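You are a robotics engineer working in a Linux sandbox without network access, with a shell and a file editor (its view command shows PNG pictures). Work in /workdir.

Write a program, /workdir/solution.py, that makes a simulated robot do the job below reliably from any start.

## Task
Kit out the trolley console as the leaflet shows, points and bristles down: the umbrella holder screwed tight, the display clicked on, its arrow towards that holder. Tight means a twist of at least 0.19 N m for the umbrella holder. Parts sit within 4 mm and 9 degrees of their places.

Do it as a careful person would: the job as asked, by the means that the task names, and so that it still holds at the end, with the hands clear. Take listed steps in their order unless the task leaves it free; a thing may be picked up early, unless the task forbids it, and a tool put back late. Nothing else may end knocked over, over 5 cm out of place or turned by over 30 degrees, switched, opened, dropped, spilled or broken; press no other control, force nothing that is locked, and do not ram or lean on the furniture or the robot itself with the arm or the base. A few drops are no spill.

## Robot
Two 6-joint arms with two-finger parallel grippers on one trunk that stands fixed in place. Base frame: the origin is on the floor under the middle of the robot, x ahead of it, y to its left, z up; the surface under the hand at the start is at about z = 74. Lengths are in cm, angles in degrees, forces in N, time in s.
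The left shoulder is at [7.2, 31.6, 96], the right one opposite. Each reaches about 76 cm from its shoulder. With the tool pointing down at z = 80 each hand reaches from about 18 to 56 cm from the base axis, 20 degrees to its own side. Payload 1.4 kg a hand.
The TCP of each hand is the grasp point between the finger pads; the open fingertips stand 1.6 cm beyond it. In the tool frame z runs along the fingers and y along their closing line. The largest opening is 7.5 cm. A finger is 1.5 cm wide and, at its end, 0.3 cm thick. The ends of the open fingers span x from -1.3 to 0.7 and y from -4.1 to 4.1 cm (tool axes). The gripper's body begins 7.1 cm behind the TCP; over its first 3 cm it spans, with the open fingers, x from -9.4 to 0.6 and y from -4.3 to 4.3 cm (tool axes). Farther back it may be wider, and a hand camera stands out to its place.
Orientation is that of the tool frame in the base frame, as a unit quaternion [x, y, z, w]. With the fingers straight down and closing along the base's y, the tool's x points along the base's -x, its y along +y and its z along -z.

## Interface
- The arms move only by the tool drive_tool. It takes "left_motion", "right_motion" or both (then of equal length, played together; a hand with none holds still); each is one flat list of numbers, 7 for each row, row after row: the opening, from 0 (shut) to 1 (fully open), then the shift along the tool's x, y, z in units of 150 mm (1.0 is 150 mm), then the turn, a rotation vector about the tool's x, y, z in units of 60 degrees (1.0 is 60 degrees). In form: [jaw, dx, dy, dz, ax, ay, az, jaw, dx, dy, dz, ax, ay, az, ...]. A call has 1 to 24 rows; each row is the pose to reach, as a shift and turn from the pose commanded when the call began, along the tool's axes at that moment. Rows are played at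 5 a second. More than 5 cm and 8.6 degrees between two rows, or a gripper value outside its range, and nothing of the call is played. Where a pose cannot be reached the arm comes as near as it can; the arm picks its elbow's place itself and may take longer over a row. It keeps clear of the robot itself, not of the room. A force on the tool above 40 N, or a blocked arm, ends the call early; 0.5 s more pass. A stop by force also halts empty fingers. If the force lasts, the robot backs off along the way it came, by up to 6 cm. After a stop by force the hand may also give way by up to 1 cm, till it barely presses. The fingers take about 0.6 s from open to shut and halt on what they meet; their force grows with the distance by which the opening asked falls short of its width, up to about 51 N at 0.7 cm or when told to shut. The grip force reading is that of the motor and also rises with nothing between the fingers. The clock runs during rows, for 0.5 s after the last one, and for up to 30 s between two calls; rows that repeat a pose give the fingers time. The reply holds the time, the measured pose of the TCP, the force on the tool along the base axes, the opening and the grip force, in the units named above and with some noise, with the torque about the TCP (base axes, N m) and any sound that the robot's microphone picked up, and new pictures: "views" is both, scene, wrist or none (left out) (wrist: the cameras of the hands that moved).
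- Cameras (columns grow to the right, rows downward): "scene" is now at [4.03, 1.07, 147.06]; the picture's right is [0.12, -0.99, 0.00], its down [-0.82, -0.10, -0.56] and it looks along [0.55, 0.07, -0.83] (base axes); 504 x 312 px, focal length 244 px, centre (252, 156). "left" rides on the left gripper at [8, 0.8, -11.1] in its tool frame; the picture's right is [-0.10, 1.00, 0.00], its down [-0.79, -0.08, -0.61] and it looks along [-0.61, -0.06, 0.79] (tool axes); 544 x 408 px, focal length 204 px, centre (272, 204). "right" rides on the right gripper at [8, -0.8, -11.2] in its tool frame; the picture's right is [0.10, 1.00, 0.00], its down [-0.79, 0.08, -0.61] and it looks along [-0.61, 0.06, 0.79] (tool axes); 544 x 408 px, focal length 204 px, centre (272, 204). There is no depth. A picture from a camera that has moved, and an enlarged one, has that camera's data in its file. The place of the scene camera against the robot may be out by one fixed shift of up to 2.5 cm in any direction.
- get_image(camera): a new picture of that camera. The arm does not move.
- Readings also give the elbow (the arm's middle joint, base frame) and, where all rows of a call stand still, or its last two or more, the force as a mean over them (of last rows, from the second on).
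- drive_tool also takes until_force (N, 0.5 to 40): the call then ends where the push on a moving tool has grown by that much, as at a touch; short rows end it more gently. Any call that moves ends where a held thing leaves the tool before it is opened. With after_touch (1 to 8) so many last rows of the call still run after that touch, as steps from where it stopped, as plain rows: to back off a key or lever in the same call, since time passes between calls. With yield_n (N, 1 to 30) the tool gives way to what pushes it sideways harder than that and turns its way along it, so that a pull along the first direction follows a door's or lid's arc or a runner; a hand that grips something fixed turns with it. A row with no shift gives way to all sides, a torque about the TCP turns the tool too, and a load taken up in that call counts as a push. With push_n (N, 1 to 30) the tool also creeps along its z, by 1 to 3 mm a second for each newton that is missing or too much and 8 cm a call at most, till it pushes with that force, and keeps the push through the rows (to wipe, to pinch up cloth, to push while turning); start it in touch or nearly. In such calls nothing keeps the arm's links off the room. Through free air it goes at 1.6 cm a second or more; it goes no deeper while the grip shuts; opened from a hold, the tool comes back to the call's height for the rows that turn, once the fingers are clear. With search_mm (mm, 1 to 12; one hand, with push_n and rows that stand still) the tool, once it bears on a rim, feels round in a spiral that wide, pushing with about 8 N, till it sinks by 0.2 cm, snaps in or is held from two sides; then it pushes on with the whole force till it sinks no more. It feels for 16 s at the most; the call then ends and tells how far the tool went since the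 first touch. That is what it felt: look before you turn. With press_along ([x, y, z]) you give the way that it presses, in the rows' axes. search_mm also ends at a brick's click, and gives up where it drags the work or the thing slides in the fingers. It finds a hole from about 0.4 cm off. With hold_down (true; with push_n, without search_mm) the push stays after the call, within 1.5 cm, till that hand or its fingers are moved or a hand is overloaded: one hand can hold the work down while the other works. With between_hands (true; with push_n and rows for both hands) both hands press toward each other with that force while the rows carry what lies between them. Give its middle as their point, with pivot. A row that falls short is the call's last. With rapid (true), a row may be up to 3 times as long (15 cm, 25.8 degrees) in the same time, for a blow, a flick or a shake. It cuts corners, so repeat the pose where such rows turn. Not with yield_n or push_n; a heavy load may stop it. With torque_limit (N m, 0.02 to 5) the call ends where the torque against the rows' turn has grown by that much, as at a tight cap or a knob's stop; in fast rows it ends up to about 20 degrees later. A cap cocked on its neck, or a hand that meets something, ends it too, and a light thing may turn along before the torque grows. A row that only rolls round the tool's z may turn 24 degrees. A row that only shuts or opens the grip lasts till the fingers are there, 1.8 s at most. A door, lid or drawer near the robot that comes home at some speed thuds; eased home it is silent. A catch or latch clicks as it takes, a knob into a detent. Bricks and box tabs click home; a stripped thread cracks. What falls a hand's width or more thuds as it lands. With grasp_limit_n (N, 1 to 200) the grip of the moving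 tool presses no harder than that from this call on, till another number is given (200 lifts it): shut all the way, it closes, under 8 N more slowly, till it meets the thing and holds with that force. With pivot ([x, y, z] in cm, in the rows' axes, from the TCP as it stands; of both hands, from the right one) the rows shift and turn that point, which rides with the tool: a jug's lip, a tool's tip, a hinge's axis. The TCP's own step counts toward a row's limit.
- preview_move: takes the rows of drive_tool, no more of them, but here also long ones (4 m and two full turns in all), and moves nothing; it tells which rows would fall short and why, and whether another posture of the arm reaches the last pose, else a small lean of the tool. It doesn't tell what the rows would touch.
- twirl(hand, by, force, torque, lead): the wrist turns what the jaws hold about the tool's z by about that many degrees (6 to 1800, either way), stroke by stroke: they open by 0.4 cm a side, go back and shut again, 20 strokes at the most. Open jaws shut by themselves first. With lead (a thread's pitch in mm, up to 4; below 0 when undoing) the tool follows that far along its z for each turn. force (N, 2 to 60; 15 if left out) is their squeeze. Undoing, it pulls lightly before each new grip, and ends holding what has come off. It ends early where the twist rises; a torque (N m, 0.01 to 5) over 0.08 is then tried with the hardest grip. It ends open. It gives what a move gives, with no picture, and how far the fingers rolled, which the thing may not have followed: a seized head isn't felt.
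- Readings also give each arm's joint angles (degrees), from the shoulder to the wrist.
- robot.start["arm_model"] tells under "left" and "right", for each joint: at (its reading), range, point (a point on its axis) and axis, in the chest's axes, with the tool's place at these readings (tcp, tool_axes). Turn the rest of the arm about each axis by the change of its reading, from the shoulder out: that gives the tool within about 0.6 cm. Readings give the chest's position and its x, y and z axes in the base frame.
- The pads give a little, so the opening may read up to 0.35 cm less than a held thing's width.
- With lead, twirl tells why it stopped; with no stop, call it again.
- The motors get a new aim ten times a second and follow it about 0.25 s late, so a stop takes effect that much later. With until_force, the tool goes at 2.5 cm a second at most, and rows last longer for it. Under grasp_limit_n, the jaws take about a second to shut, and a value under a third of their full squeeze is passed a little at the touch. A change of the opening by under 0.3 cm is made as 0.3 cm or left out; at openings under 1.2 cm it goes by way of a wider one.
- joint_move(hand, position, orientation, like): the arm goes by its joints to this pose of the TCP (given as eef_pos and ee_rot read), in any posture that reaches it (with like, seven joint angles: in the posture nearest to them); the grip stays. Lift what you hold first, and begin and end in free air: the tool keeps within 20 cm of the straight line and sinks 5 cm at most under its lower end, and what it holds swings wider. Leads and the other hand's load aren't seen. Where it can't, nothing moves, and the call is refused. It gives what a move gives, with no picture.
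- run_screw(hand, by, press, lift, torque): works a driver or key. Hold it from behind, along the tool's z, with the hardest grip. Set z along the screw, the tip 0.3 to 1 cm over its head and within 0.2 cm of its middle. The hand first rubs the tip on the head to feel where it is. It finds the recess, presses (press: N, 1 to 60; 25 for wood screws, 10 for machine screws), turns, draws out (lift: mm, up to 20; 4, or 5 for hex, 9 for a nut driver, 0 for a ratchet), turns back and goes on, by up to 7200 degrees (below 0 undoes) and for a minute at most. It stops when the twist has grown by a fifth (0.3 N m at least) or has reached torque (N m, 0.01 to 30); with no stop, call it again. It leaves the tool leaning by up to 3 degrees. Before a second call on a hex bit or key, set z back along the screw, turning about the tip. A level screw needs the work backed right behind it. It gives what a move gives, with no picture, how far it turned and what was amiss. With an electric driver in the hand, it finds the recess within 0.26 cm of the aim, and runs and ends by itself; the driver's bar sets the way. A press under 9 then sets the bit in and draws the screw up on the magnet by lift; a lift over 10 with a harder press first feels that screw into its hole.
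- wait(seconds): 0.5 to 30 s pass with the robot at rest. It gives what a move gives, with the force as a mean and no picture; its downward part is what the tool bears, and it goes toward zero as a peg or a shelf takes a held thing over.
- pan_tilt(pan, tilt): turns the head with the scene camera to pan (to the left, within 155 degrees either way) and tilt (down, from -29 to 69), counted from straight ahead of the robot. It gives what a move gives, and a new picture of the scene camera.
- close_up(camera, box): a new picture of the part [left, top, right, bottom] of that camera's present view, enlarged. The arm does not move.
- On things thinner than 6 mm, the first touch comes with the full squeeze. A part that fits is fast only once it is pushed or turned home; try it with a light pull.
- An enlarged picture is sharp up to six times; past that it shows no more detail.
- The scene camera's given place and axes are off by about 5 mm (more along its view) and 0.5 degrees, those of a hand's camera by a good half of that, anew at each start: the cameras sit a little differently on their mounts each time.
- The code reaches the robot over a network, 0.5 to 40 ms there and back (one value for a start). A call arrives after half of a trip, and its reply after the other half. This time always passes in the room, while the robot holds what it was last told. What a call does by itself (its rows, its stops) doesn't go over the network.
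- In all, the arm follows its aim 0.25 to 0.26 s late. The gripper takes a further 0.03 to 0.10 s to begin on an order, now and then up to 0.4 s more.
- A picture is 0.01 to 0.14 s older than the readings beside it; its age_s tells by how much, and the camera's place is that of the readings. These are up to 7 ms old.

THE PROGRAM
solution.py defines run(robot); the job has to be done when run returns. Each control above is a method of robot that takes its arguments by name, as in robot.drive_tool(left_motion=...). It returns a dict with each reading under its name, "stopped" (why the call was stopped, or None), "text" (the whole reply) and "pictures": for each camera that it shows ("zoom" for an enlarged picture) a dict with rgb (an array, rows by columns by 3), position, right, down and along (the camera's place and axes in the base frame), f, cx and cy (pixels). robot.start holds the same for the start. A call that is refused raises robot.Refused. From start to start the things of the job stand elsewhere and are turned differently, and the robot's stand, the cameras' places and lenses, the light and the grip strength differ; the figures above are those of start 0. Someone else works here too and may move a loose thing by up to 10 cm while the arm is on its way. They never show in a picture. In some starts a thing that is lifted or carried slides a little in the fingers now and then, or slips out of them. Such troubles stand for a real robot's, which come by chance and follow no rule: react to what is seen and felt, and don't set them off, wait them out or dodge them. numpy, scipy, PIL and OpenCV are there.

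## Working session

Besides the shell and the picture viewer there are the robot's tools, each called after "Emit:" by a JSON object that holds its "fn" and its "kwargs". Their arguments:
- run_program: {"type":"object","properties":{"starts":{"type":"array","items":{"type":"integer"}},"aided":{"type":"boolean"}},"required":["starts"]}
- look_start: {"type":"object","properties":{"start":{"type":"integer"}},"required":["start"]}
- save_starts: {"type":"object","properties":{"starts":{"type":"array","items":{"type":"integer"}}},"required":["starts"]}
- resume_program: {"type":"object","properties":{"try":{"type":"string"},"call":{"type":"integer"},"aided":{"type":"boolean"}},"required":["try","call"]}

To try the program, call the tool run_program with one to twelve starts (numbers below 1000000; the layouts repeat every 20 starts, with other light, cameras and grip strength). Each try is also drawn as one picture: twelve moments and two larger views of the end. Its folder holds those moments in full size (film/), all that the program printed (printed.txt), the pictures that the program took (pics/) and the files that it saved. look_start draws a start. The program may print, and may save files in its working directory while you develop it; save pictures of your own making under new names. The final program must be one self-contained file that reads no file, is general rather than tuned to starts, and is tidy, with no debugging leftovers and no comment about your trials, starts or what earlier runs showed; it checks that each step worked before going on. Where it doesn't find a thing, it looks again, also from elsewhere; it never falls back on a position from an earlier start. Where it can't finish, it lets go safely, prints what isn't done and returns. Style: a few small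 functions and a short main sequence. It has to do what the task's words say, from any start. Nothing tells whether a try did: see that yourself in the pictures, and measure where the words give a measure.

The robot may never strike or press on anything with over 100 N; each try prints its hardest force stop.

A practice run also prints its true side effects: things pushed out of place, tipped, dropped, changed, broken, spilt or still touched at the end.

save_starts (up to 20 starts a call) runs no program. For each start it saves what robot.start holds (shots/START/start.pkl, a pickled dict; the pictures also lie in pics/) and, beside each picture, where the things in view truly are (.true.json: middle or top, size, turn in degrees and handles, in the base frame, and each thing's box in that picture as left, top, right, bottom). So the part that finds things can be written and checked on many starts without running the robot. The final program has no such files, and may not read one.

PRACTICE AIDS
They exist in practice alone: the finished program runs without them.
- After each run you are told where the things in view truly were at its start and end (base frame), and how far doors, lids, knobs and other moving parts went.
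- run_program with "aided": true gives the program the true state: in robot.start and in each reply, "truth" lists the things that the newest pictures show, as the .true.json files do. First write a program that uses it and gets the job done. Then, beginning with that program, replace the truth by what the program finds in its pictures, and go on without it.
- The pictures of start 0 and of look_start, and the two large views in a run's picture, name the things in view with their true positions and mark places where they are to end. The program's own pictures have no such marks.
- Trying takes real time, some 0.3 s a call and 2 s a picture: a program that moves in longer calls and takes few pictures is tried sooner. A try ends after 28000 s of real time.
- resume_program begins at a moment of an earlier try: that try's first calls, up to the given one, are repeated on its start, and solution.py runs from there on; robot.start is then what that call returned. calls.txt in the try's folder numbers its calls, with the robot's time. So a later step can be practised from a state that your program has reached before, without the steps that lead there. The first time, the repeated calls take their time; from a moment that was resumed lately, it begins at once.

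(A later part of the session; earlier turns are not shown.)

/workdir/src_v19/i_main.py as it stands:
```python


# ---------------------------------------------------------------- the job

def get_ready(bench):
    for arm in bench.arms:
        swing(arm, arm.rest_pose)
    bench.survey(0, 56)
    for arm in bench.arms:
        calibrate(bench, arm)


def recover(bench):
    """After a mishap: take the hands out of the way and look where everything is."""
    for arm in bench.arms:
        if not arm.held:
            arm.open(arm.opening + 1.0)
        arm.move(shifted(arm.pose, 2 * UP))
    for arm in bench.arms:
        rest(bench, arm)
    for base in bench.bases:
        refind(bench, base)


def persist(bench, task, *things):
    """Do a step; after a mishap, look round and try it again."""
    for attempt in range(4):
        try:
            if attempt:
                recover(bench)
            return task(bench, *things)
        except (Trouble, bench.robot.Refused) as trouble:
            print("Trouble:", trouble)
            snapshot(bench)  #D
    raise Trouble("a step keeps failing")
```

```bash
cd /workdir && cat src/d_vision.py src/e_arm.py
```

```text
# ---------------------------------------------------------------- fitting shapes to the edges in pictures

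def given_pose(picture):
    T = np.eye(4)
    axes = np.c_[picture["right"], picture["down"], picture["along"]]
    T[:3, :3], T[:3, 3] = Rotation.from_matrix(axes).as_matrix(), picture["position"]
    return T


class View:
    """A picture, with the pose that its camera is believed to have."""

    def __init__(self, picture, camera):
        self.rgb, self.camera, self.f = picture["rgb"], camera, picture["f"]
        self.centre = np.array([picture["cx"], picture["cy"]]) - 0.5
        self.size = np.array(self.rgb.shape[1::-1])
        self.tints, self.heed, self.slope_maps = tints(self.rgb), 1, {}

    def pixels(self, points):
        p = carry(inv(self.camera), points)
        return p[..., :2] / np.maximum(p[..., 2:], 1e-3) * self.f + self.centre

    def rays(self, pixels):
        return unit(np.c_[(pixels - self.centre) / self.f, np.ones(len(pixels))]) @ self.camera[:3, :3].T

    def shows(self, pixels, border=3):
        return ((pixels > border) & (pixels < self.size - 1 - border)).all(-1)

    def slopes(self, pixels, blur):
        """The change of the tints along the picture's columns and rows."""
        if blur not in self.slope_maps:
            soft = cv2.GaussianBlur(self.tints, (0, 0), blur)
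            scale = np.full_like(soft, 1.25 * np.hypot(blur, 1)) * self.heed
            scale[..., 0] /= cv2.GaussianBlur(soft[..., 0], (0, 0), 6 + 2 * blur)
            self.slope_maps[blur] = [cv2.Sobel(soft, -1, d, 1 - d, ksize=1) * scale for d in (1, 0)]
        pixels = np.clip(pixels, -9, 9999).astype(np.float32)
        return [cv2.remap(m, pixels, None, cv2.INTER_LINEAR) for m in self.slope_maps[blur]]

    def first_met(self, pixels, things):
        """The solid that each pixel shows, and its tint."""
        rays, nearest = self.rays(pixels), np.full(len(pixels), np.inf)
        met, tint = np.zeros(len(pixels), np.int64), np.tile(tints(TABLE_TOP), (len(pixels), 1))
        for thing in things:
            T = inv(thing.pose)
            eye, own_rays = (T @ self.camera)[:3, 3], rays @ T[:3, :3].T
            for solid in thing.solids:
                depth = solid.depth(eye, own_rays)
                nearer = depth < nearest
                nearest[nearer], met[nearer], tint[nearer] = depth[nearer], id(solid), solid.tint
        return met, tint

    def ignore(self, things):
        """Blind the view to the edges of things that are known."""
        met, tint = self.first_met(np.mgrid[:self.size[0], :self.size[1]].T.reshape(-1, 2), things)
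        met, hidden = met.reshape(*self.size[::-1], 1), np.isnan(tint[:, 0]).reshape(*self.size[::-1], 1)
        self.heed = (ndimage.maximum_filter(met, 5) == ndimage.minimum_filter(met, 5)) & ~hidden


class Edges:
    """The points at which a view should show edges of some things, and what lies on both sides."""

    def __init__(self, view, things, others, spacing=4.0):
        self.view = view
        found = []
        for thing in things:
            T = thing.pose
            for solid in thing.solids:
                points, runs, outward = solid.outline((inv(T) @ view.camera)[:3, 3])
                pixels = view.pixels(carry(T, points))
                length = norm(view.pixels(carry(T, points + runs)) - pixels) * view.shows(pixels)
                keep = np.diff(np.floor(np.cumsum(length) / spacing + 0.5), prepend=0) > 0
                found.append((carry(T, points[keep]), outward[keep] @ T[:3, :3].T, np.full(keep.sum(), id(solid))))
        points, outward, solid = (np.concatenate(column) for column in zip(*found))
        normals, pixels, n = unit(outward @ view.camera[:3, :2]), view.pixels(points), len(points)
        met, tint = view.first_met(np.vstack([pixels - 0.8 * normals, pixels + 2 * normals]), [*things, *others])
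        change = np.c_[np.log(tint[n:, 0] / tint[:n, 0]), tint[n:, 1:] - tint[:n, 1:]]
        keep = (met[:n] == solid) & (norm(change) > 0.1)
        self.points, self.normals, self.change = points[keep], normals[keep], change[keep]

    def strength(self, pixels, blur):
        """How well the picture shows the expected edges at these pixels (any number of tries x edges)."""
        along_x, along_y = self.view.slopes(pixels, blur)
        normals, change = self.normals.astype(np.float32), self.change.astype(np.float32)
        slope = along_x * normals[:, :1] + along_y * normals[:, 1:]
        bright = slope[..., 0] * np.where(change[:, 0] < 0, -1, 1).astype(np.float32)
        bright = np.maximum(bright, -bright * np.clip(1.6 - 1.6 * abs(change[:, 0]), 0, 1))
        hue = change[:, 1:] / np.maximum(norm(change[:, 1:]), 0.4)[:, None]
        colour = slope[..., 1] * hue[:, 0] + slope[..., 2] * hue[:, 1]
        return np.maximum(np.hypot(bright, np.maximum(colour, 0)) + np.minimum(colour, 0), 0)

    def score(self, motions, blur):
        """The share of the edges that is seen, for each of many motions of the things."""
        strength = self.strength(self.view.pixels(carry(motions, self.points)), blur)
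        return (strength ** 2 / (strength ** 2 + 0.2 ** 2)).sum(1) / max(len(self.points), 1)

    def offsets(self, motion, reach):
        """How many pixels outward the likeliest edge lies from each point, and how clear it is."""
        steps = np.arange(-np.ceil(reach) - 1, np.ceil(reach) + 2)
        pixels = self.view.pixels(carry(motion, self.points)) + steps[:, None, None] * self.normals
        s = self.strength(pixels, 1.0 if reach < 12 else 2.0)
        peaks = np.where((s[1:-1] > s[:-2]) & (s[1:-1] >= s[2:]), s[1:-1], 0)
        clear = peaks ** 2 / (peaks ** 2 + 0.12 ** 2)
        best = (peaks / (peaks + 0.5) * np.exp(-(steps[1:-1, None] / reach) ** 2)).argmax(0)
        each = np.arange(len(best))
        before, at, after = s[best, each], s[best + 1, each], s[best + 2, each]
        between = np.clip((after - before) / np.maximum(2 * (2 * at - before - after), 1e-6), -0.5, 0.5)
        return steps[best + 1] + between, clear[best, each]

    def leverage(self, motion, frame):
        """By how many pixels each edge moves outward for a small step of the frame."""
        points = carry(motion, self.points)
        p = carry(inv(self.view.camera), points)
        way = np.c_[self.normals, -(self.normals * p[:, :2]).sum(1) / p[:, 2]] * (self.view.f / p[:, 2:])
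        way = way @ self.view.camera[:3, :3].T @ frame[:3, :3]
        return np.c_[way, np.cross(carry(inv(frame), points), way)]


class Fit:
    """The motion of some things, about a frame and within a spread, that lays their edges on the pictures' edges."""

    def __init__(self, views, things, others, frame, doubt):
        self.frame, self.trust = frame, inv(doubt)
        self.x, self.seen, self.doubt = np.zeros(6), 0.0, doubt
        self.edges = self.edges_at(views, things, others, 6.0)
        if self.edges:
            reach = max(self.blur_of(e, doubt) for e in self.edges)
            results = [self.settle(x, min(2.5 * reach, 6 + reach / 2)) for x in self.guesses(doubt, reach)]
            self.x = max(results, key=lambda r: r[1] - 0.002 * r[0] @ self.trust @ r[0])[0]
            self.edges = self.edges_at(views, things, others, 3.0)
        if self.edges:
            self.x, self.seen, self.doubt = self.settle(self.x, 3)
        self.count = sum(len(e.points) for e in self.edges)  #D

    @property
    def motion(self):
        return self.frame @ step(self.x) @ inv(self.frame)

    def edges_at(self, views, things, others, spacing):
        moved = [Thing(t.name, t.solids, self.motion @ t.pose) for t in things]
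        edges = [Edges(view, moved, others, spacing) for view in views]
        for e in edges:
            e.points = carry(inv(self.motion), e.points)
        return [e for e in edges if len(e.points) > 5]

    def blur_of(self, edges, doubt):
        J = edges.leverage(np.eye(4), self.frame)
        return np.sqrt(np.percentile((J @ doubt * J).sum(1), 75))

    def guesses(self, doubt, reach, tries=2500):
        """A few different steps from which to start."""
        if reach < 2.5:
            return [np.zeros(6)]
        xs = 1.2 * np.random.default_rng(0).standard_normal((tries, 6)) @ np.linalg.cholesky(doubt).T
        motions = np.tile(np.eye(4), (tries, 1, 1))
        motions[:, :3, :3], motions[:, :3, 3] = Rotation.from_rotvec(xs[:, 3:]).as_matrix(), xs[:, :3]
        motions = self.frame @ motions @ inv(self.frame)
        score = sum(e.score(motions, 2.0 if self.blur_of(e, doubt) < 12 else 4.0) * len(e.points) for e in self.edges)
        return [np.zeros(6), *xs[np.argsort(-score)[:5]]]

    def settle(self, x, reach):
        """Gauss-Newton steps with a shrinking search; gives the step, the share of edges seen and the covariance.

        A seventh unknown lets all edges swell a little, so that a thin thing's width is not taken for its distance.
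        """
        trust = block_diag(self.trust, 1.0)
        for reach in [r for r in reach * 0.7 ** np.arange(12) if r > 2.5] + [2.5, 2, 2]:
            frame = self.frame @ step(x)
            motion = frame @ inv(self.frame)
            offset, clear = np.hstack([e.offsets(motion, reach) for e in self.edges])
            J = np.c_[np.vstack([e.leverage(motion, frame) for e in self.edges]), np.ones(len(offset))]
            change = np.zeros(7)
            for width in (reach, reach / 2, reach / 3):
                weight = 0.5 * clear / (1 + ((offset - J @ change) / width) ** 2) ** 2 / width ** 2
                normal = J.T * weight @ J / 4 + trust
                change = np.linalg.solve(normal, J.T * weight @ offset / 4 - trust[:, :6] @ x)
            x = step_between(self.frame, frame @ step(change[:6]))
        agree = clear * np.exp(-((offset - J @ change) / 1.5) ** 2)
        return x, agree.mean(), inv(normal)[:6, :6]


# ---------------------------------------------------------------- an arm that learns how its readings err

class Trouble(Exception):
    """A step did not work."""


class Missing(Trouble):
    """A thing is not where it was believed to be."""

    def __init__(self, thing):
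        super().__init__(f"the {thing.name} is not where it was")
        thing.missing = True


class Arm:
    """Moves in true poses. Its errors are six joint offsets, a shift of the arm, and a rest that holds nearby."""

    NEARBY = spread(0.4, 0.7)

    def __init__(self, robot, side):
        self.robot, self.side, self.jaw, self.held = robot, side, 7.5, None
        self.errors = np.zeros(15)
        self.doubt = np.diag(np.r_[0.6, 1.2, 3, 4.5, 1.8, 2.2, 0.7, 0.7, 0.6, np.zeros(6)] ** 2)
        self.doubt[9:, 9:] = self.NEARBY
        self.hand = Thing("hand", [])
        self.limbs = [Thing("limb", [rod(8, -3, long + 3, sides=8)]) for long in (UPPER_ARM, FOREARM, WRIST)]
        self.take(robot.start)
        self.command, self.seen_at = self.read, self.pose
        self.given_mount = self.mount = inv(self.read) @ given_pose(robot.start["pictures"][side])
        outward = 1 if side == "left" else -1
        self.rest_pose = tool_pose([22, 50 * outward, 100], 50 * outward, 15)

    def take(self, reply):
        self.reply = reply
        self.force, self.moment = (np.array(reply[f"{self.side}_{name}"]) for name in ("force", "moment"))
        self.opening = reply[self.side + "_gripper_width"]
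        self.hand.solids = gripper_solids(round(self.opening, 1))
        self.read = pose(reply[self.side + "_eef_pos"])
        self.read[:3, :3] = Rotation.from_quat(reply[self.side + "_ee_rot"]).as_matrix()
        self.refresh()

    def refresh(self):
        for thing, T in zip([*self.limbs, self.hand], self.frames(joints(self.side, self.read)[0])):
            thing.pose = T

    @property
    def pose(self):
        return self.hand.pose

    @property
    def aim(self):
        return self.frames(joints(self.side, self.command)[0])[-1]

    def shift(self, errors):
        middle = np.array([0, 20, 85, 75, 0, 0])
        tools = links(self.side, [middle, middle + errors[:6]])[-1]
        return errors[6:9] + tools[0, :3, 3] - tools[1, :3, 3]

    def frames(self, q, errors=None):
        """The true frames of shoulder, elbow, wrist and tool at these readings of the joints."""
        errors = self.errors if errors is None else errors
        shoulder, elbow, wrist, _, tool = shifted(np.array(links(self.side, q + errors[:6])), self.shift(errors))
        return shoulder, elbow, wrist, tool @ step(errors[9:])

    def angles(self, T):
        """The joint readings for true tool poses, and by how many degrees they keep off their ends."""
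        true, beyond = joints(self.side, shifted(T @ inv(step(self.errors[9:])), -self.shift(self.errors)))
        q = true - self.errors[:6]
        slack = np.minimum(q - JOINT_RANGE[:, 0], JOINT_RANGE[:, 1] - q).min(-1) - 100 * beyond
        return q, np.minimum(slack, 3 * off_trunk(self.side, T))

    def tipped(self, T, degrees):
        """Tool poses with the fingers tipped outward, which spares the arm some reach."""
        out = T[..., :3, 3] - SHOULDER[self.side]
        frame = pose(T[..., :3, 3], np.degrees(np.arctan2(out[..., 1], out[..., 0])))
        return frame @ pose(pitch=-degrees) @ inv(frame) @ T

    def raised(self, T, height):
        """A tool pose so much higher, and tipped outward if the arm does not get there otherwise."""
        options = self.tipped(shifted(T, height * UP), np.linspace(0, 3 * height, 10))
        return next((option for option in options if self.angles(option)[1] > 3), options[-1])

    def braced(self, T, push):
        """The aim that keeps the soft wrist at a tool pose while the fingers push down so hard."""
        q = self.angles(T)[0]
        lever = np.degrees(self.frames(q + np.eye(6))[-1][:, 2, 3] - T[2, 3]) / 100
        return self.frames(q - np.clip(WRIST_GIVE * lever * push, -10, 10))[-1]

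    def see(self, picture):
        """A view from a picture of the hand's camera, which also tells the latest readings."""
        self.read = given_pose(picture) @ inv(self.given_mount)
        if abs(self.force[2]) < 4:  # a free arm rests near its command: keep the record of that from drifting
            self.command = self.command @ step(0.33 * step_between(self.command, self.read))
        self.refresh()
        return View(picture, self.pose @ self.mount)

    def expect(self):
        """The covariance of the true tool pose here, and how that pose changes with the errors."""
        far, turn = gap_between(self.seen_at, self.pose)
        kept = np.r_[np.ones(9), np.full(6, np.exp(-far / 15 - turn / 60))]
        self.errors, self.doubt = self.errors * kept, self.doubt * np.outer(kept, kept)
        self.doubt[9:, 9:] += self.NEARBY * (1.2 - kept[-1] ** 2)
        self.refresh()
        self.seen_at, q = self.pose, joints(self.side, self.read)[0]
        varied = [self.frames(q, self.errors + e / 1e3)[-1] for e in np.eye(15)]
        change = np.array([step_between(self.pose, T) * 1e3 for T in varied]).T
        return change @ self.doubt @ change.T, change

    def learn(self, fit, doubt, change):
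        """A Kalman update from a fit of standing things: they seem to have moved against the tool's error."""
        gain = self.doubt @ change.T @ inv(doubt)
        true = inv(fit.motion) @ self.pose
        self.doubt = self.doubt - gain @ (doubt - fit.doubt) @ gain.T
        for _ in range(3):
            self.errors = self.errors + gain @ step_between(self.pose, true)
            self.refresh()

    def drive(self, poses, **how):
        """Play true tool poses as rows; tells why they were stopped, if they were."""
        poses = np.array([*line(self.aim, poses[0], 4), *poses[1:]])
        commands = links(self.side, self.angles(poses)[0])[-1]
        for first in range(0, len(commands), 24):
            chunk = commands[first:first + 24]
            steps = np.array([step_between(self.command, T) for T in chunk])
            rows = np.c_[np.full(len(chunk), self.jaw / 7.5), steps[:, :3] / 15, np.degrees(steps[:, 3:]) / 60]
            self.take(self.robot.drive_tool(**{self.side + "_motion": rows.round(5).ravel().tolist()}, **how))
            self.stopped = self.reply["stopped"] or ("out of reach" in self.reply["text"] and "out of reach")
            self.command = self.read if self.stopped else chunk[-1]
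            if self.stopped:
                break
        return self.stopped

    def sweep(self, way):
        """Follow a finely spaced way of joint readings through free air, gently at both ends."""
        tools = self.frames(way)[-1]
        pace = np.max([np.array(gap_between(A, B)) / [5, 8] for A, B in zip(tools[::10], tools[1::10])])
        self.drive(tools[np.linspace(0, len(tools) - 1, int(1.15 * pace * len(tools)) + 4).round().astype(int)[1:]])
        if self.stopped:
            raise Trouble("the arm was stopped on its way")

    def move(self, goal, speed=8.0, rest=0, **how):
        """A straight move at so many cm a second."""
        return self.drive(line(self.aim, goal, speed / 5) + [goal] * rest, **how)

    def nudge(self, goal, **how):
        """A move that also makes up for how far the tool now stands off its aim."""
        return self.move(goal @ inv(self.pose) @ self.aim, **how)

    def open(self, width):
        self.jaw = float(np.clip(width, 0, 7.5))
        self.drive([self.aim] * 3)

    def holds(self, part):
        return part.width / 8 < self.opening < part.width + 0.3

    def lose(self):
        self.held.attach(None)
        self.held.missing, self.held = True, None


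def line(start, goal, spacing):
    """Poses on the straight way from one pose to another."""
    far, turn = gap_between(start, goal)
    count = int(max(far / spacing, turn / min(7, 4 * spacing))) + 1
    return [start @ step(step_between(start, goal) * k / count) for k in range(1, count + 1)]
```

```bash
cd /workdir && cat src/f_bench.py src/i_main.py src/exp11.py
```

```text
# ---------------------------------------------------------------- where things are

class Bench:
    """The things on the table as last seen, the arms and the cameras."""

    def __init__(self, robot):
        self.robot = robot
        self.left, self.right = self.arms = Arm(robot, "left"), Arm(robot, "right")
        self.console = Thing("console", console_solids())
        self.gear_block, self.tee_block = Thing("gear block", block_solids()), Thing("tee block", block_solids())
        self.bases = [self.console, self.gear_block, self.tee_block]
        self.parts = make_parts(self.gear_block, self.tee_block)
        self.holder, self.card, self.finder, self.pen, self.cleaner = (self.parts[k] for k in (0, 5, 6, 7, 11))
        self.chips, self.overview, self.towed = self.parts[9:11], None, []

    def arm_for(self, part):
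        """The arm that holds a part, or else the one on its side."""
        on_left = part.middle[1] > 0 if part.parent is None else part.block is self.tee_block
        return next((arm for arm in self.arms if arm.held is part), self.left if on_left else self.right)

    def other(self, arm):
        return self.left if arm is self.right else self.right

    def group(self, base):
        return [base] + [part for part in self.parts if part.parent is base]

    def ground(self, thing):
        """What stands still round a thing."""
        if thing in self.bases:
            return self.standing()
        return [t for t in (self.group(thing.parent) if thing.parent else self.standing()) if t is not thing]

    def besides(self, things):
        known = [thing for base in self.bases if base.local is not None for thing in self.group(base)]
        known += [part for part in self.parts if part.parent not in self.bases]
        known += [thing for arm in self.arms for thing in (arm.hand, *arm.limbs)]
        return [thing for thing in known if thing not in things]

    def enlarged(self, camera, whole, point, radius):
        """A new picture of what lies within a radius of a point."""
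        depth = carry(inv(whole.camera), [point])[0, 2]
        half = whole.size * np.clip(radius * whole.f / depth / whole.size[1], 1 / 12, 1 / 2)
        middle = np.clip(whole.pixels([point])[0], half, whole.size - half)
        return self.robot.close_up(camera=camera, box=np.r_[middle - half, middle + half].tolist())["pictures"]["zoom"]

    def from_above(self, point=None, radius=17.0):
        if point is None:
            return View(self.robot.get_image(camera="scene")["pictures"]["scene"], self.overview.camera)
        return View(self.enlarged("scene", self.overview, point, radius), self.overview.camera)

    def follow(self, base, view, shift=1.0, turn=3.0):
        """Fit a base, with what stands on it, near where it was; tells how well it is seen."""
        things, doubt = self.group(base), spread(shift * FLAT + self.height_doubt * UP, turn * UP)
        fit = Fit([view], things, self.besides(things), base.pose, doubt)
        if fit.seen > 0.4:
            base.pose = fit.motion @ base.pose
        return fit.seen

    def search(self, base, view):
        """Find a base anywhere on the table."""
        found, before = [], base.local
        for guess in likely_poses(view, self.group(base), pose([52, 0, TABLE]), (32, 56), 1.5):
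            base.pose = guess
            found.append((self.follow(base, view, 1.2, 5), base.pose))
        for _, guess in sorted(found, key=lambda f: -f[0])[:4]:
            near, sides = self.from_above(guess[:3, 3] + 3 * UP), []
            for turn in (0, 180):
                base.pose = guess @ pose(yaw=turn)
                sides.append((self.follow(base, near), base.pose))
            seen, base.pose = max(sides, key=lambda f: f[0])
            say(base.name, np.round([f[0] for f in found], 2), np.round([f[0] for f in sides], 2))  #D
            if seen > 0.44:
                return near
        base.local = before
        raise Trouble(f"the {base.name} is not to be seen")

    def confirm(self, part, doubt, arm=None):
        """Fit a part in a near picture, from above or by a hand's camera; tells how well it is seen."""
        view = self.from_hand(arm, part.middle, 8) if arm else self.from_above(part.middle, 8)
        fit = Fit([view], [part], self.besides([part]), pose(part.middle), doubt)
        keep("confirm " + part.name, fit)  #D
        part.pose = fit.motion @ part.pose
        return fit.seen

    def gauge(self, part, views):
        """Fit a part in its place, all or only some of the way down; tells how well it is seen."""
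        found, part.parent = [], self.console
        for high in (0, 0.7, 1.4, 2.1):
            part.local = shifted(part.place, high * UP)
            mouth = self.console.pose @ pose([*part.place[:2, 3], DECK])
            fit = Fit(views, [part], self.besides([part]), mouth, spread([0.1, 0.1, 0.4], 3 + high))
            keep(("seated " if not high else "raised ") + part.name, fit, part, self.besides([part]))  #D
            found.append((fit.seen - 0.05 * (high > 0), fit.motion @ part.pose))
        seen, part.pose = max(found, key=lambda f: f[0])
        return seen

    def lay_down(self, part, guess, eye):
        """Slide a part that seems to be on the table along the line of sight onto what is in fact under it."""
        for level in (DECK, BLOCK_TOP, 0):
            part.pose = guess
            ray = part.middle - eye
            part.pose = shifted(guess, ray * level / ray[2])
            if clearance(self.bases, np.array([[[*part.middle[:2], TABLE + level - 0.2]]]), 1) < 0:
                return

    def spot(self, part, at, arm=None):
        """Search round a point of the table for a part that lies loose; tells whether it was found."""
        view, found = self.from_hand(arm) if arm else self.from_above(at, 16), [(0.55, part.pose)]
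        view.ignore([*self.besides([part]), self.leaflet])
        for rest in part.rests:
            for guess in likely_poses(view, [part], shifted(rest, at), (16, 23), 0.35):
                self.lay_down(part, guess, view.camera[:3, 3])
                found.append((self.confirm(part, spread([0.3, 0.3, 0.05], [2, 2, 5]), arm), part.pose))
        seen, part.pose = max(found, key=lambda f: f[0])
        say("  sought", seen, part.middle, part.pose[:3, 2], np.round([f[0] for f in found[1:]], 2))  #D
        return seen > found[0][0]

    def seek(self, part):
        """Look for a lost part in its place, where it waited, where it was last, and all over the table."""
        last = part.middle
        if self.gauge(part, [self.from_above((self.console.pose @ part.place)[:3, 3] + 4 * UP, 8)]) > 0.5:
            return True
        part.parent, part.local = part.block, part.home
        if self.confirm(part, spread([0.2, 0.2, 0.4], 3)) > 0.5:
            return True
        part.parent, part.local = None, pose(last * FLAT)
        points = [last[:2]] + [(self.table_edge + x, y) for x in (16, 44) for y in (0, 40, -40)]
        return any(self.spot(part, [x, y, TABLE]) for x, y in points)

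    def survey(self, pan, tilt):
        """Find the console and the blocks, and set the scene camera right by them."""
        picture = self.robot.pan_tilt(pan=pan, tilt=tilt)["pictures"]["scene"]
        self.overview = View(picture, given_pose(picture))
        self.height_doubt = 1.5
        views = [self.search(base, self.overview) for base in self.bases]
        lift = TABLE - np.mean([base.pose[2, 3] for base in self.bases])
        camera, self.height_doubt = shifted(self.overview.camera, lift * UP), 0.0
        for base in self.bases:
            base.pose = upright(base.pose, TABLE)
        for _ in range(3):
            for view, base in zip(views, self.bases):
                view.camera = self.overview.camera = camera
                self.follow(base, view, 0.3, 1)
            things = self.standing()
            fit = Fit(views, things, self.besides(things), self.console.pose, spread(0.3, 0.5))
            camera = inv(fit.motion) @ camera
            say(lift, fit.seen, fit.x * [1, 1, 1, 57, 57, 57])  #D
        self.mark_bounds()

    def mark_bounds(self):
        """The table's front edge is the first line across it; the leaflet stands behind the console."""
        corners = [carry(base.pose, base.solids[0].points)[:, 0] for base in self.bases]
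        behind = pose([corners[0].max() + 2.5, self.console.pose[1, 3], TABLE], pitch=15)
        self.leaflet = Thing("leaflet", [slab(6, 46, -3, 30, at=(3, 0))], behind)
        xs = np.arange(np.concatenate(corners).min() - 1, 16, -0.25)
        pixels = self.overview.pixels(np.stack(np.broadcast_arrays(xs[:, None], np.arange(-25, 25), TABLE), -1))
        lines = norm(np.median(self.overview.slopes(pixels, 1.0)[1], axis=1)) > 0.06
        self.table_edge = xs[lines.argmax()] - 0.5

    def standing(self):
        return [thing for base in self.bases for thing in self.group(base)]

    def from_hand(self, arm, point=None, radius=6.0):
        if point is None:
            return arm.see(self.robot.get_image(camera=arm.side)["pictures"][arm.side])
        whole = View(self.robot.start["pictures"][arm.side], arm.pose @ arm.mount)
        return arm.see(self.enlarged(arm.side, whole, point, radius))

    def look(self, arm, things=None, view=None):
        """Find out where the hand truly is, from how its camera sees things that stand still."""
        things, view = things or self.standing(), view or self.from_hand(arm)
        doubt, change = arm.expect()
        view.camera = arm.pose @ arm.mount
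        fit = Fit([view], things, self.besides(things + arm.limbs), arm.pose, doubt)
        keep("look", fit)  #D
        if fit.seen < 0.38:
            raise Trouble("things are not where they were")
        arm.learn(fit, doubt, change)
        view.camera = arm.pose @ arm.mount
        return view


def likely_poses(view, things, middle, extent, spacing, count=6):
    """The few places and turns of the first of some things, about a pose, at which the most of their edges are seen."""
    shifts = np.mgrid[-extent[0]:extent[0]:spacing, -extent[1]:extent[1]:spacing, 0:1].reshape(3, -1).T
    poses, scores = [], []
    for yaw in range(0, 360, 10):
        things[0].pose = pose(middle[:3, 3], yaw) @ shifted(middle, -middle[:3, 3])
        score = Edges(view, things, []).score(pose(shifts), 1.5)
        scores.append(np.sort(score)[-300:])
        poses.append(shifted(things[0].pose, shifts[score.argsort()[-300:]]))
    poses, scores, best = np.concatenate(poses), np.concatenate(scores), []
    for _ in range(count):
        best.append(poses[scores.argmax()])
        near = norm(poses[:, :3, 3] - best[-1][:3, 3]) < 1.5 + 2 * spacing
        scores[near & (abs(wrap(yaw_of(poses) - yaw_of(best[-1]))) < 25)] = 0
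    return best


# ---------------------------------------------------------------- the job

MISHAPS = Trouble, ValueError, IndexError, cv2.error  # the last three come of pictures that show nothing to fit


def look_round(bench):
    """Take the arms out of the picture and find the console and the blocks; tells whether they were found."""
    for pan, tilt in (0, 56), (0, 48), (15, 60), (-15, 60):
        try:
            for arm in bench.arms:
                swing(arm, arm.rest_pose)
            bench.survey(pan, tilt)
            return True
        except (*MISHAPS, bench.robot.Refused) as trouble:
            print("Trouble:", trouble)
    return False


def put(bench, part):
    """Bring a part into its place from wherever it is."""
    for _ in range(4):
        if part.missing:
            find_again(bench, part)
        if part is bench.finder and all(arm.held is not part for arm in bench.arms):
            flat = abs(part.pose[2, 1]) > 0.7  # on its face, it can only be gripped by its narrow sides
            part.width, part.headings = (7.2, (90, 270)) if flat else (part.thickness, BY_FACES)
        if part.lying and part.stands:
            stand_up(bench, part)
    if part.parent is not bench.console or not (part.seated or part is bench.holder):
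        insert(bench, part)
    if part is bench.holder and not part.seated:
        screw(bench)
    if not part.seated:
        raise Trouble(f"the {part.name} does not sit right")


def start_afresh(bench, part):
    """Stand a held or awkwardly dropped part where it waited, and see that the console is within reach."""
    if part.parent is None and not part.missing and not part.lying:
        stand_up(bench, part)
    let_go(bench)
    bring_console_near(bench)


def inspect(bench):
    """With the hands clear, see that all parts are still in their places."""
    let_go(bench)
    for part in bench.group(bench.console)[1:]:
        before = part.local
        part.missing, part.local = bench.confirm(part, spread(0.2, 4)) < 0.3, before


def persist(bench, task, *things):
    """Do a step; after a mishap, stand back, look and try it again. Tells whether it was done."""
    for attempt in range(4):
        try:
            if attempt:
                stand_back(bench)
            task(bench, *things)
            return True
        except (*MISHAPS, bench.robot.Refused) as trouble:
            print("Trouble:", trouble)
            if not isinstance(trouble, Trouble): print(traceback.format_exc())  #D
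            snapshot(bench)  #D
    return False


def kit_out(bench):
    for part in bench.parts:
        if not part.seated: checkpoint(bench, part.name)  #D
        if part is bench.pen and part.parent is part.block:
            persist(bench, bring_chips_near)
        for _ in range(2):
            if not part.seated and not persist(bench, put, part):
                persist(bench, start_afresh, part)
        if part is not bench.card:
            persist(bench, tow_back)


def run(robot):
    bench = Bench(robot)
    if look_round(bench) and all(persist(bench, calibrate, arm) for arm in bench.arms):
        persist(bench, bring_console_near)
        for _ in range(2):
            kit_out(bench)
            if persist(bench, inspect) and all(part.seated for part in bench.parts):
                break
    left_over = [part.name for part in bench.parts if not part.seated]
    print("Not done: " + ", ".join(left_over) if left_over else "The console is kitted out.")
    verdict(bench)  #D
def true_of(b,part):
    for cam in ('scene','right'):
        for t in b.robot.get_image(camera=cam).get('truth') or ():
            if part.name in t['name']: return t['centre'],t['yaw'],t['tilt']
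def drop(b,part,frac):
    arm=b.right;rest(b,b.left);pick(b,arm,part);arm.move(arm.raised(arm.aim,LIFT),speed=4)
    way=route(b,arm,arm.raised(upright(seat_for(b,part),TABLE+part.rim+1.2)@inv(part.local),1.3))
    arm.sweep(way[:int(400*frac)]);say('DROP at',part.pose[:3,3],part.pose[2,2]);arm.jaw=7.5;arm.drive([arm.aim]*3);arm.open(0)
    stand_back(b);say('FELL',true_of(b,part));snapshot(b);checkpoint(b,'fallen')
def recover(b,part):
    global insert
    keep_=insert
    class Done(Exception): pass
    def insert(b,p): choose_grip(b,b.right,p,placing_merits(b,b.right,p));raise Done
    try:
        for _ in range(2):
            if not persist(b,put,part):
                if part.missing: return False
                persist(b,start_afresh,part)
    except Done: return True
    finally: insert=keep_
@guarded
def run(robot):
    b=restored(robot,STATE)
    part=next(p for p in b.parts if not p.seated)
    for frac in FRACS:
        if frac: drop(b,part,frac)
        t=true_of(b,part)
        if t and t[0][2]<70: return say('ON FLOOR')
        ok=recover(b,part);say('RECOVERED',ok,true_of(b,part),part.middle,yaw_of(part.pose));snapshot(b);checkpoint(b,'up')
        if not ok: return
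    say('PUT',persist(b,put,part));stand_back(b);snapshot(b)
```

```bash
cd /workdir && cat src/g_plan.py
```

```text
# ---------------------------------------------------------------- choosing grips and ways

PAD = pose([-0.15, 0, 0.75])
LEANS = np.array([0, 8, 15, 22, 30, 38, 46, 55, 65, -8, -15, -22, -30])
SLANTS = np.r_[50:180:8, -50:-180:-8]
LIFT = 3.5
EASY_REACH = 40.5, -3.0, -95.0  # x, y and yaw of the console that suit both arms' joints best
TRAIL = {"gear block": 325, "tee block": 160}  # pulled aside, a block turns by lever x way / so many square cm


def clearance(things, points, most):
    """The least distance from the things, up to `most`, for each set of points (sets x points x 3)."""
    flat = points.reshape(-1, 3)
    distance = np.full(len(flat), float(most))
    low = np.flatnonzero(flat[:, 2] < TABLE + 25)
    x, y, z = flat[low].T.copy()
    for thing in things:
        corners = carry(thing.pose, np.vstack([solid.points for solid in thing.solids]))
        start, end = corners.min(0) - most, corners.max(0) + most
        near = low[(z < end[2]) & (x > start[0]) & (x < end[0]) & (y > start[1]) & (y < end[1])]
        own = carry(inv(thing.pose), flat[near])
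        for solid in thing.solids:
            if len(near) and np.ptp(solid.points[:, 2]) > 0.1:
                distance[near] = np.minimum(distance[near], solid.distance(own, most))
    return distance.reshape(points.shape[:-1]).min(-1)


def slack_at(arm, tools, lift=LIFT):
    return np.minimum(arm.angles(tools)[1], arm.angles(shifted(tools, lift * UP))[1])


def merit(bench, arm, tools, opening, spared, lift=LIFT):
    """How well each tool pose keeps off the joints' ends and off other things; below zero it will not do."""
    slack = slack_at(arm, tools, lift)
    value, able = np.minimum(slack - 2, -1.0), slack > 2
    points = carry(tools[able], gripper_points(opening, 0.5))
    room = clearance([t for t in [*bench.parts, bench.leaflet] if t not in spared], points, 1.5)
    room = np.minimum(room, clearance([bench.other(arm).hand], points, 5) - 3.5)
    floor = clearance([base for base in bench.bases if base not in spared], points, 1)
    floor = np.minimum(floor, points[..., 2].min(-1) - TABLE)
    ease = 10 + np.minimum(slack[able], 12) / 2 + 8 * np.sqrt(np.maximum(room, 0))
    value[able] = np.where((room > 0.2) & (floor > -0.15), ease, ease / 50 - 1)
    return value


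def sight(bench, arm, tools, point, part):
    """From 0 to 1, how freely the hand's camera sees a point from each tool pose."""
    rays = np.linspace((tools @ arm.mount)[..., :3, 3], point, 50, axis=-2)
    return np.maximum(clearance([p for p in bench.parts if p is not part], rays, 1), 0)


def grips(part):
    """Tool poses in the part's frame: headings x leans. A lying part is taken aslant, with the fingers' very ends."""
    headings, half = np.array(part.headings)[:, None], part.thickness / 2
    if not part.lying:
        return tool_pose(part.height * UP, headings, LEANS) @ inv(PAD)
    options = tool_pose(min(part.height, part.length - half) * UP, headings, SLANTS) @ pose(min(half - 1.95, -0.6) * UP)
    return options[:, carry(inv(options[0]), part.points)[..., 2].min(-1) > -5.5]


def seat_for(bench, part):
    """Where the part is let go: at its place, or as much higher as keeps the fingers off the deck."""
    thread = 0.5 if part is bench.holder else 0
    return shifted(bench.console.pose @ part.place, max(DECK + 1.25 - part.place[2, 3] - part.height, thread) * UP)


def second_sight(bench, arm, tools, point):
    """From 0 to 1, how well the scene camera sees a point past the hand, and from another side than the hand does."""
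    line_of_sight = unit(bench.overview.camera[:3, 3] - point)
    ray = carry(inv(tools), point + np.arange(4, 30)[:, None] * line_of_sight)
    room = np.min([solid.distance(ray.reshape(-1, 3), 3) for solid in gripper_solids(1.0)[6:8]], 0)
    apart = norm(np.cross(unit((tools @ arm.mount)[..., :3, 3] - point), line_of_sight))
    return np.maximum(room.reshape(ray.shape[:-1]).min(-1), 0) / 3 * np.minimum(apart / 0.6, 1)


def placing_merit(bench, arm, part, tools):
    mouth = carry(bench.console.pose, [[*part.place[:2, 3], DECK]])[0]
    value = merit(bench, arm, tools, part.width + 0.8, [part], max(part.rim + 1.2 - part.place[2, 3], LIFT))
    bonus = 5 * sight(bench, arm, tools, mouth, part) + 3 * second_sight(bench, arm, tools, mouth)
    return value + np.where(value > 0, bonus, bonus / 50)


def placing_merits(bench, arm, part):
    """For each grip, the merit of placing the part, turned in the best of the ways in which it fits."""
    value = placing_merit(bench, arm, part, seat_for(bench, part) @ grips(part))
    return np.maximum(value, value.max(0)) if len(part.spins) > 1 and part.parent is not bench.console else value


def settable(bench, arm, part, homes, options):
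    """Whether a part can be set down by each grip in each of some poses."""
    return merit(bench, arm, homes @ options[..., None, :, :], part.width + 1.0, [part]) > 0


def homing_merits(bench, arm, part):
    """Poses in which a part may rest where it waited, their merits, and the grips' merits for getting it there.

    Upright and unturned is best; any other pose is the better, the fewer new grips it needs to get so.
    """
    turns = np.concatenate([pose(yaw=ANY_WAY) @ rest for rest in part.rests])
    homes, value = part.block.pose @ part.home @ turns, np.where(turns[:, 2, 2] > 0.9, 200 - abs(yaw_of(turns)) / 4, -1)
    able = settable(bench, arm, part, homes, grips(part))
    for _ in range(3):
        by_grip = np.where(able, value, -1).max(-1)
        value = np.maximum(value, np.where(able, by_grip[..., None] - 50, -1).max((0, 1)))
    return homes, value, by_grip


def times_tried(part, tools):
    return sum(abs(tools - tried)[..., :3, :3].max((-2, -1)) < 0.1 for tried in part.tried)


def choose_grip(bench, arm, part, placing):
    """The best grip on a part, given the grips' merits where it goes; rather an untried one, and rather untipped."""
    options = grips(part)
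    awkward = abs(np.degrees(np.arcsin(-options[..., 2, 0])) - 10) / 5 + 30 * abs((part.pose @ options)[..., 2, 1])
    awkward += 6 * times_tried(part, options)
    for tip, lift in (0, LIFT), (0, 0), (2, 0), (4, 0), (6, 0), (8, 0):
        tools = arm.tipped(part.pose @ options, tip)
        taking = merit(bench, arm, tools, part.width + 1.0, [part], lift)
        value = np.where(np.minimum(taking, placing) > 0, 100 + (taking + placing) / 2 - awkward, -1)
        best = np.unravel_index(value.argmax(), value.shape)
        say(part.name, "heading", part.headings[best[0]], "lean", np.degrees(np.arcsin(-options[best][2, 0])), "merit", value[best], tip, lift)  #D
        if value[best] > 0:
            return inv(part.pose) @ tools[best]
    raise Trouble(f"the {part.name} is out of reach")


def arcs(arm, ends, width, rng, count=16):
    """Knots, in joint readings, of some arcs that rise between two tool poses and stray so widely."""
    out = unit((ends[:, :3, 3] - SHOULDER[arm.side]) * FLAT)
    rise = rng.uniform(0, 1, (count, 1, 1)) * 0.6 + rng.uniform(0, 0.4, (count, 2, 1))
    tilts = Rotation.from_rotvec((np.cross(out, UP) * rise * rng.uniform(0.2, 1, (count, 2, 1))).reshape(-1, 3))
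    vias = shifted(ends, 24 * rise * UP + width * (rng.standard_normal((count, 2, 3)) - out / 2))
    vias[..., :3, :3] = tilts.as_matrix().reshape(count, 2, 3, 3) @ ends[:, :3, :3]
    knots = np.tile(arm.angles(ends)[0][[0, 0, 1, 1]], (count, 1, 1))
    knots[:, 1:3] = np.clip(arm.angles(vias)[0], JOINT_RANGE[:, 0] + 2, JOINT_RANGE[:, 1] - 2)
    return knots


def route(bench, arm, goal):
    """Joint readings along a smooth way to a tool pose that keeps the hand and its load clear."""
    load = [arm.held] if arm.held else []
    points = [gripper_points(round(arm.opening if load else arm.jaw), 1.2)] + [carry(p.local, p.points) for p in load]
    things = [t for t in [*bench.bases, *bench.parts, bench.leaflet] if t not in load]
    best, rng = (np.inf, None, None), np.random.default_rng(0)
    for width in (1, 3, 5, 8):
        knots = arcs(arm, np.array([arm.aim, goal]), width, rng)
        tools = arm.frames(curve(knots, 28))[-1]
        swept = carry(tools, np.vstack(points))
        rooms = np.minimum(clearance(things, swept, 3.5), swept[..., 2].min(-1) - TABLE)
        steps = norm(np.gradient(tools[..., :3, 3], axis=1))
        costs = (steps * (1 + (3.5 - rooms) ** 3)).sum(1) + 100 * np.maximum(rooms[0, [0, -1]].min() - rooms.min(1), 0)
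        _, arc, room = best = min(best, *zip(costs, knots, rooms), key=lambda option: option[0])
        if room[7:-7].min() > 2.5 and room.min() > room[[0, -1]].min() - 0.2:
            break
    say("route", width, best[0], room[::3])  #D
    if room.min() < min(0.15, room[0] - 0.1):
        raise Trouble("there is no free way for the hand")
    return curve(arc, 400)


def curve(knots, count):
    t = (1 - np.cos(np.linspace(0, np.pi, count))) / 2
    return np.c_[(1 - t) ** 3, 3 * t * (1 - t) ** 2, 3 * t ** 2 * (1 - t), t ** 3] @ knots


def swing(arm, goal):
    """Go straight by the joints, high above the table."""
    arm.sweep(curve(arm.angles(np.array([arm.aim, arm.aim, goal, goal]))[0], 400))


def travel(bench, arm, goal):
    arm.sweep(route(bench, arm, goal))


# ---------------------------------------------------------------- bringing the work within reach

# the console's walls that can be pinched: the place, the heading along the wall, and its thickness
WALLS = ([((0.5, 6.48), 0, 4.6)] + [((-10.2, y), 0, 1.1) for y in (-8.2, -2.7, 2.7, 8.2)]
         + [((-12.96, y), 90, 1.1) for y in (-5.4, 0, 5.4)])
PINCHES = [(tool_pose([*at, DECK - 0.4 - width / 12], heading + turn, lean) @ inv(PAD), width)
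           for at, heading, width in WALLS for turn in (0, 180) for lean in LEANS[1:7]]


def pinch_cost(grip, width):
    """The thick wall and upright fingers give the surest hold."""
    return 3 - width / 4 + abs(grip[2, 0]) / 2 + abs(grip[1, 3]) / 40


def pinchable(bench, arm, tools, width):
    return merit(bench, arm, tools, width + 1.6, [bench.console]) > 0


def table_room(bench, base, poses, *more):
    """For each pose of a base, its distance from other things and how far it keeps behind the table's edge."""
    rim = carry(poses, surface(base.solids[1:2], 1.5) * FLAT + UP)
    others = [t for t in [*bench.bases, *bench.parts, *more] if t is not base and t.parent is None]
    return clearance(others, rim, 2), rim[..., 0].min(-1) - bench.table_edge


def least_by_region(values, regions):
    least = np.full(regions.max() + 1, np.inf)
    np.minimum.at(least, regions[regions > 0], values[regions > 0])
    return least[regions]


def cheapest_way(cells, toll, start, ends):
    """Flat indices of the cheapest way through a grid's open cells, each cell having a cost for ending there."""
    nodes, places = np.flatnonzero(cells), np.argwhere(cells)
    a, b = KDTree(places).query_pairs(1.8, output_type="ndarray").T
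    lengths = norm(places[a] - places[b]) * (toll[cells][a] + toll[cells][b])
    first = np.searchsorted(nodes, start)
    cost, before = dijkstra(csr_matrix((lengths, (a, b)), (len(nodes),) * 2), False, first, True)
    way = [(ends[cells] + cost / 200).argmin()]
    while way[-1] != first:
        way.append(before[way[-1]])
    return nodes[way[::-1]]


class DragGrid:
    """Poses of the console over x, y and yaw: which are free, what passing them costs, and how ill they serve."""

    def __init__(self, bench):
        start, (best_x, best_y, best_yaw) = bench.console.pose, EASY_REACH
        overhang = np.clip(bench.table_edge - 35, 0, 2)
        goal = pose([max(best_x, bench.table_edge + 10 - overhang), best_y, TABLE], best_yaw)
        x, y, yaw = np.mgrid[-6:36:1.5, -30:30:1.5, -15:376:7.5]
        self.poses = shifted(goal @ pose(yaw=yaw), np.stack([x, y, 0 * x], -1))
        self.far = np.hypot(norm((self.poses - start)[..., :3, 3]), (yaw - (yaw_of(start) - best_yaw) % 360) / 5)
        self.here, self.listed = self.far.argmin(), self.poses.reshape(-1, 4, 4)
        self.listed[self.here] = start
        room, inside = np.stack([table_room(bench, bench.console, row, bench.leaflet) for row in self.poses], 1)
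        self.free = (room > -0.7) & (inside > -4) | (self.far < 2)
        self.clear = (room > 0.3) | (self.far < 2)
        self.toll = 1 + 2 * (2 - room) ** 2 + np.maximum(-inside, 0)
        self.flaws = np.hypot(norm((self.poses - goal)[..., :3, 3]), wrap(yaw_of(self.poses) - best_yaw) / 4)
        self.flaws += 4 * np.maximum(1.3 - room, 0) - 0.8 * room + 1.5 * np.maximum(-inside - overhang, 0)

    def holds(self, bench):
        """Each arm and pinch, with the regions of poses that one drag by it connects, and the cost of that drag."""
        for arm, (grip, width) in product(bench.arms, PINCHES):
            slack = np.full(self.free.shape, -9, np.float32)
            slack[self.free] = slack_at(arm, self.poses[self.free] @ grip)
            if not pinchable(bench, arm, self.listed[[self.here]] @ grip, width)[0]:
                slack[self.far < 3] = -9
            cost = np.maximum(12 - slack, 0) / 8 + float(pinch_cost(grip, width))
            for cells, brushing in (self.clear, 0), (self.free, 4):
                regions = ndimage.label(cells & (slack > np.minimum(self.far - 1, 5)), np.ones((3, 3, 3)), np.int16)[0]
                yield arm, grip, width, regions, cost + brushing


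def next_drag(bench):
    """Arm, grip, wall thickness and path for the first of the few drags that bring the console within easy reach."""
    grid = DragGrid(bench)
    holds, flaws, here = list(grid.holds(bench)), grid.flaws, grid.here
    least, best = flaws.flat[here], None
    for *_, regions, cost in holds * 4:
        flaws = np.minimum(flaws, least_by_region(flaws, regions) + cost)
    for arm, grip, width, regions, cost in holds:
        if least_by_region(flaws, regions).flat[here] + cost.flat[here] < least:
            way = cheapest_way(regions == regions.flat[here], grid.toll, here, flaws)
            way = way[np.cumprod(pinchable(bench, arm, grid.listed[way] @ grip, width)) > 0]
            if len(way) > 1 and flaws.flat[way[-1]] + cost.flat[here] < least:
                least, best = flaws.flat[way[-1]] + cost.flat[here], (arm, grip, width, grid.listed[way])
    return best


def steadying_pinch(bench, arm):
    """The grip, and the wall's thickness, by which an arm holds the console still, well away from the holder."""
    for grip, width in sorted(PINCHES, key=lambda pinch: pinch_cost(*pinch) + pinch[0][0, 3]):
        tool = bench.console.pose @ grip
        if pinchable(bench, arm, tool[None], width)[0] and slack_at(arm, tool) > 6:
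            return grip, width
    raise Trouble("the console cannot be held")


def reach_margin(bench, arm, part):
    """By how many degrees the joints keep off their ends when a part is taken by a grip that has room at both ends."""
    tools, placing = part.pose @ grips(part), placing_merits(bench, arm, part)
    taking = np.minimum(slack_at(arm, tools), merit(bench, arm, tools, part.width + 1.0, [part]) + 2)
    return np.where((placing > 0) & (LEANS < 50), np.minimum(taking, placing / 2), -99).max()


def trailing(handle, pulls):
    """Poses (16 x pulls) through which a block trails after a part that sticks in it: first aside, then along."""
    block, lever = handle.block, handle.home[:3, 3] * FLAT
    yaw, paths = np.full(len(pulls), yaw_of(block.pose)), []
    for t in np.linspace(0, 1, 16):
        paths.append(pose(carry(block.pose, [lever]) + pulls * [t ** 3, t * (2 - t), 0], yaw) @ pose(-lever))
        way = pulls * [3 * t * t, 2 - 2 * t, 0] / 15
        yaw = yaw + np.degrees(np.cross(paths[-1][:, :3, :3] @ lever, way)[:, 2] / TRAIL[block.name])
    return np.array(paths)


def towing_path(bench, handle, wanted, farthest=30):
    """The path of the handle's block after which the wanted parts are best reached; it may be to stay put."""
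    block, arm = handle.block, bench.arm_for(handle)
    pulls = np.mgrid[-24:7:2, -16:17:2, 0:1].reshape(3, -1).T
    paths, far = trailing(handle, pulls), norm(pulls)
    room, inside = np.array([table_room(bench, block, poses) for poses in paths[1:]]).min(0)
    value, start = np.full(len(pulls), -np.inf), block.pose
    for k in np.flatnonzero((room > -0.4) & (inside > -8) & (far <= farthest) | (far == 0)):
        block.pose = paths[-1, k]
        margins = np.array([reach_margin(bench, arm, part) for part in wanted if part.parent is block])
        value[k] = (margins + 3 * np.minimum(margins - 5, 0)).sum()
    block.pose = start
    value += 10 * np.minimum(room - 1.2, 0) + np.minimum(inside, 0) + 5 * np.minimum(inside + 5, 0) - far / 3
    say("tow", pulls[value.argmax()], value.max(), room[value.argmax()], inside[value.argmax()])  #D
    return paths[:, value.argmax()]


def towing_grip(bench, arm, handle, path):
    """A low grip on a part that sticks in a block, which serves all along the block's path."""
    options = shifted(grips(handle)[::2, :7].reshape(-1, 4, 4), -2 * UP)
    on_the_way = merit(bench, arm, path[5::5] @ handle.local @ options[:, None], 3.0, bench.group(handle.block))
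    value = np.minimum(merit(bench, arm, handle.pose @ options, 3.0, [handle]), on_the_way.min(1))
    if handle.parent is not handle.block or value.max() < 0:
        raise Trouble(f"the {handle.block.name} cannot be towed")
    return options[value.argmax()]


def longest_stroke(bench, arm, part):
    """Grips, turning clockwise, for the longest stroke that the arm can make round a standing part."""
    options = tool_pose(part.height * UP, np.arange(360, 0, -6)[:, None], LEANS[:4]) @ inv(PAD)
    able = merit(bench, arm, part.pose @ options, part.width + 1.0, [part]) > 0
    counts = np.cumprod([np.roll(able, -k, 0) for k in range(32)], 0).sum(0)
    first, lean = np.unravel_index((counts - LEANS[:4] / 4).argmax(), counts.shape)
    say("stroke", counts[first, lean], LEANS[lean])  #D
    if counts[first, lean] < 3:
        raise Trouble(f"there is no room to turn the {part.name}")
    return np.roll(options[:, lean], -first, 0)[:counts[first, lean]]
```

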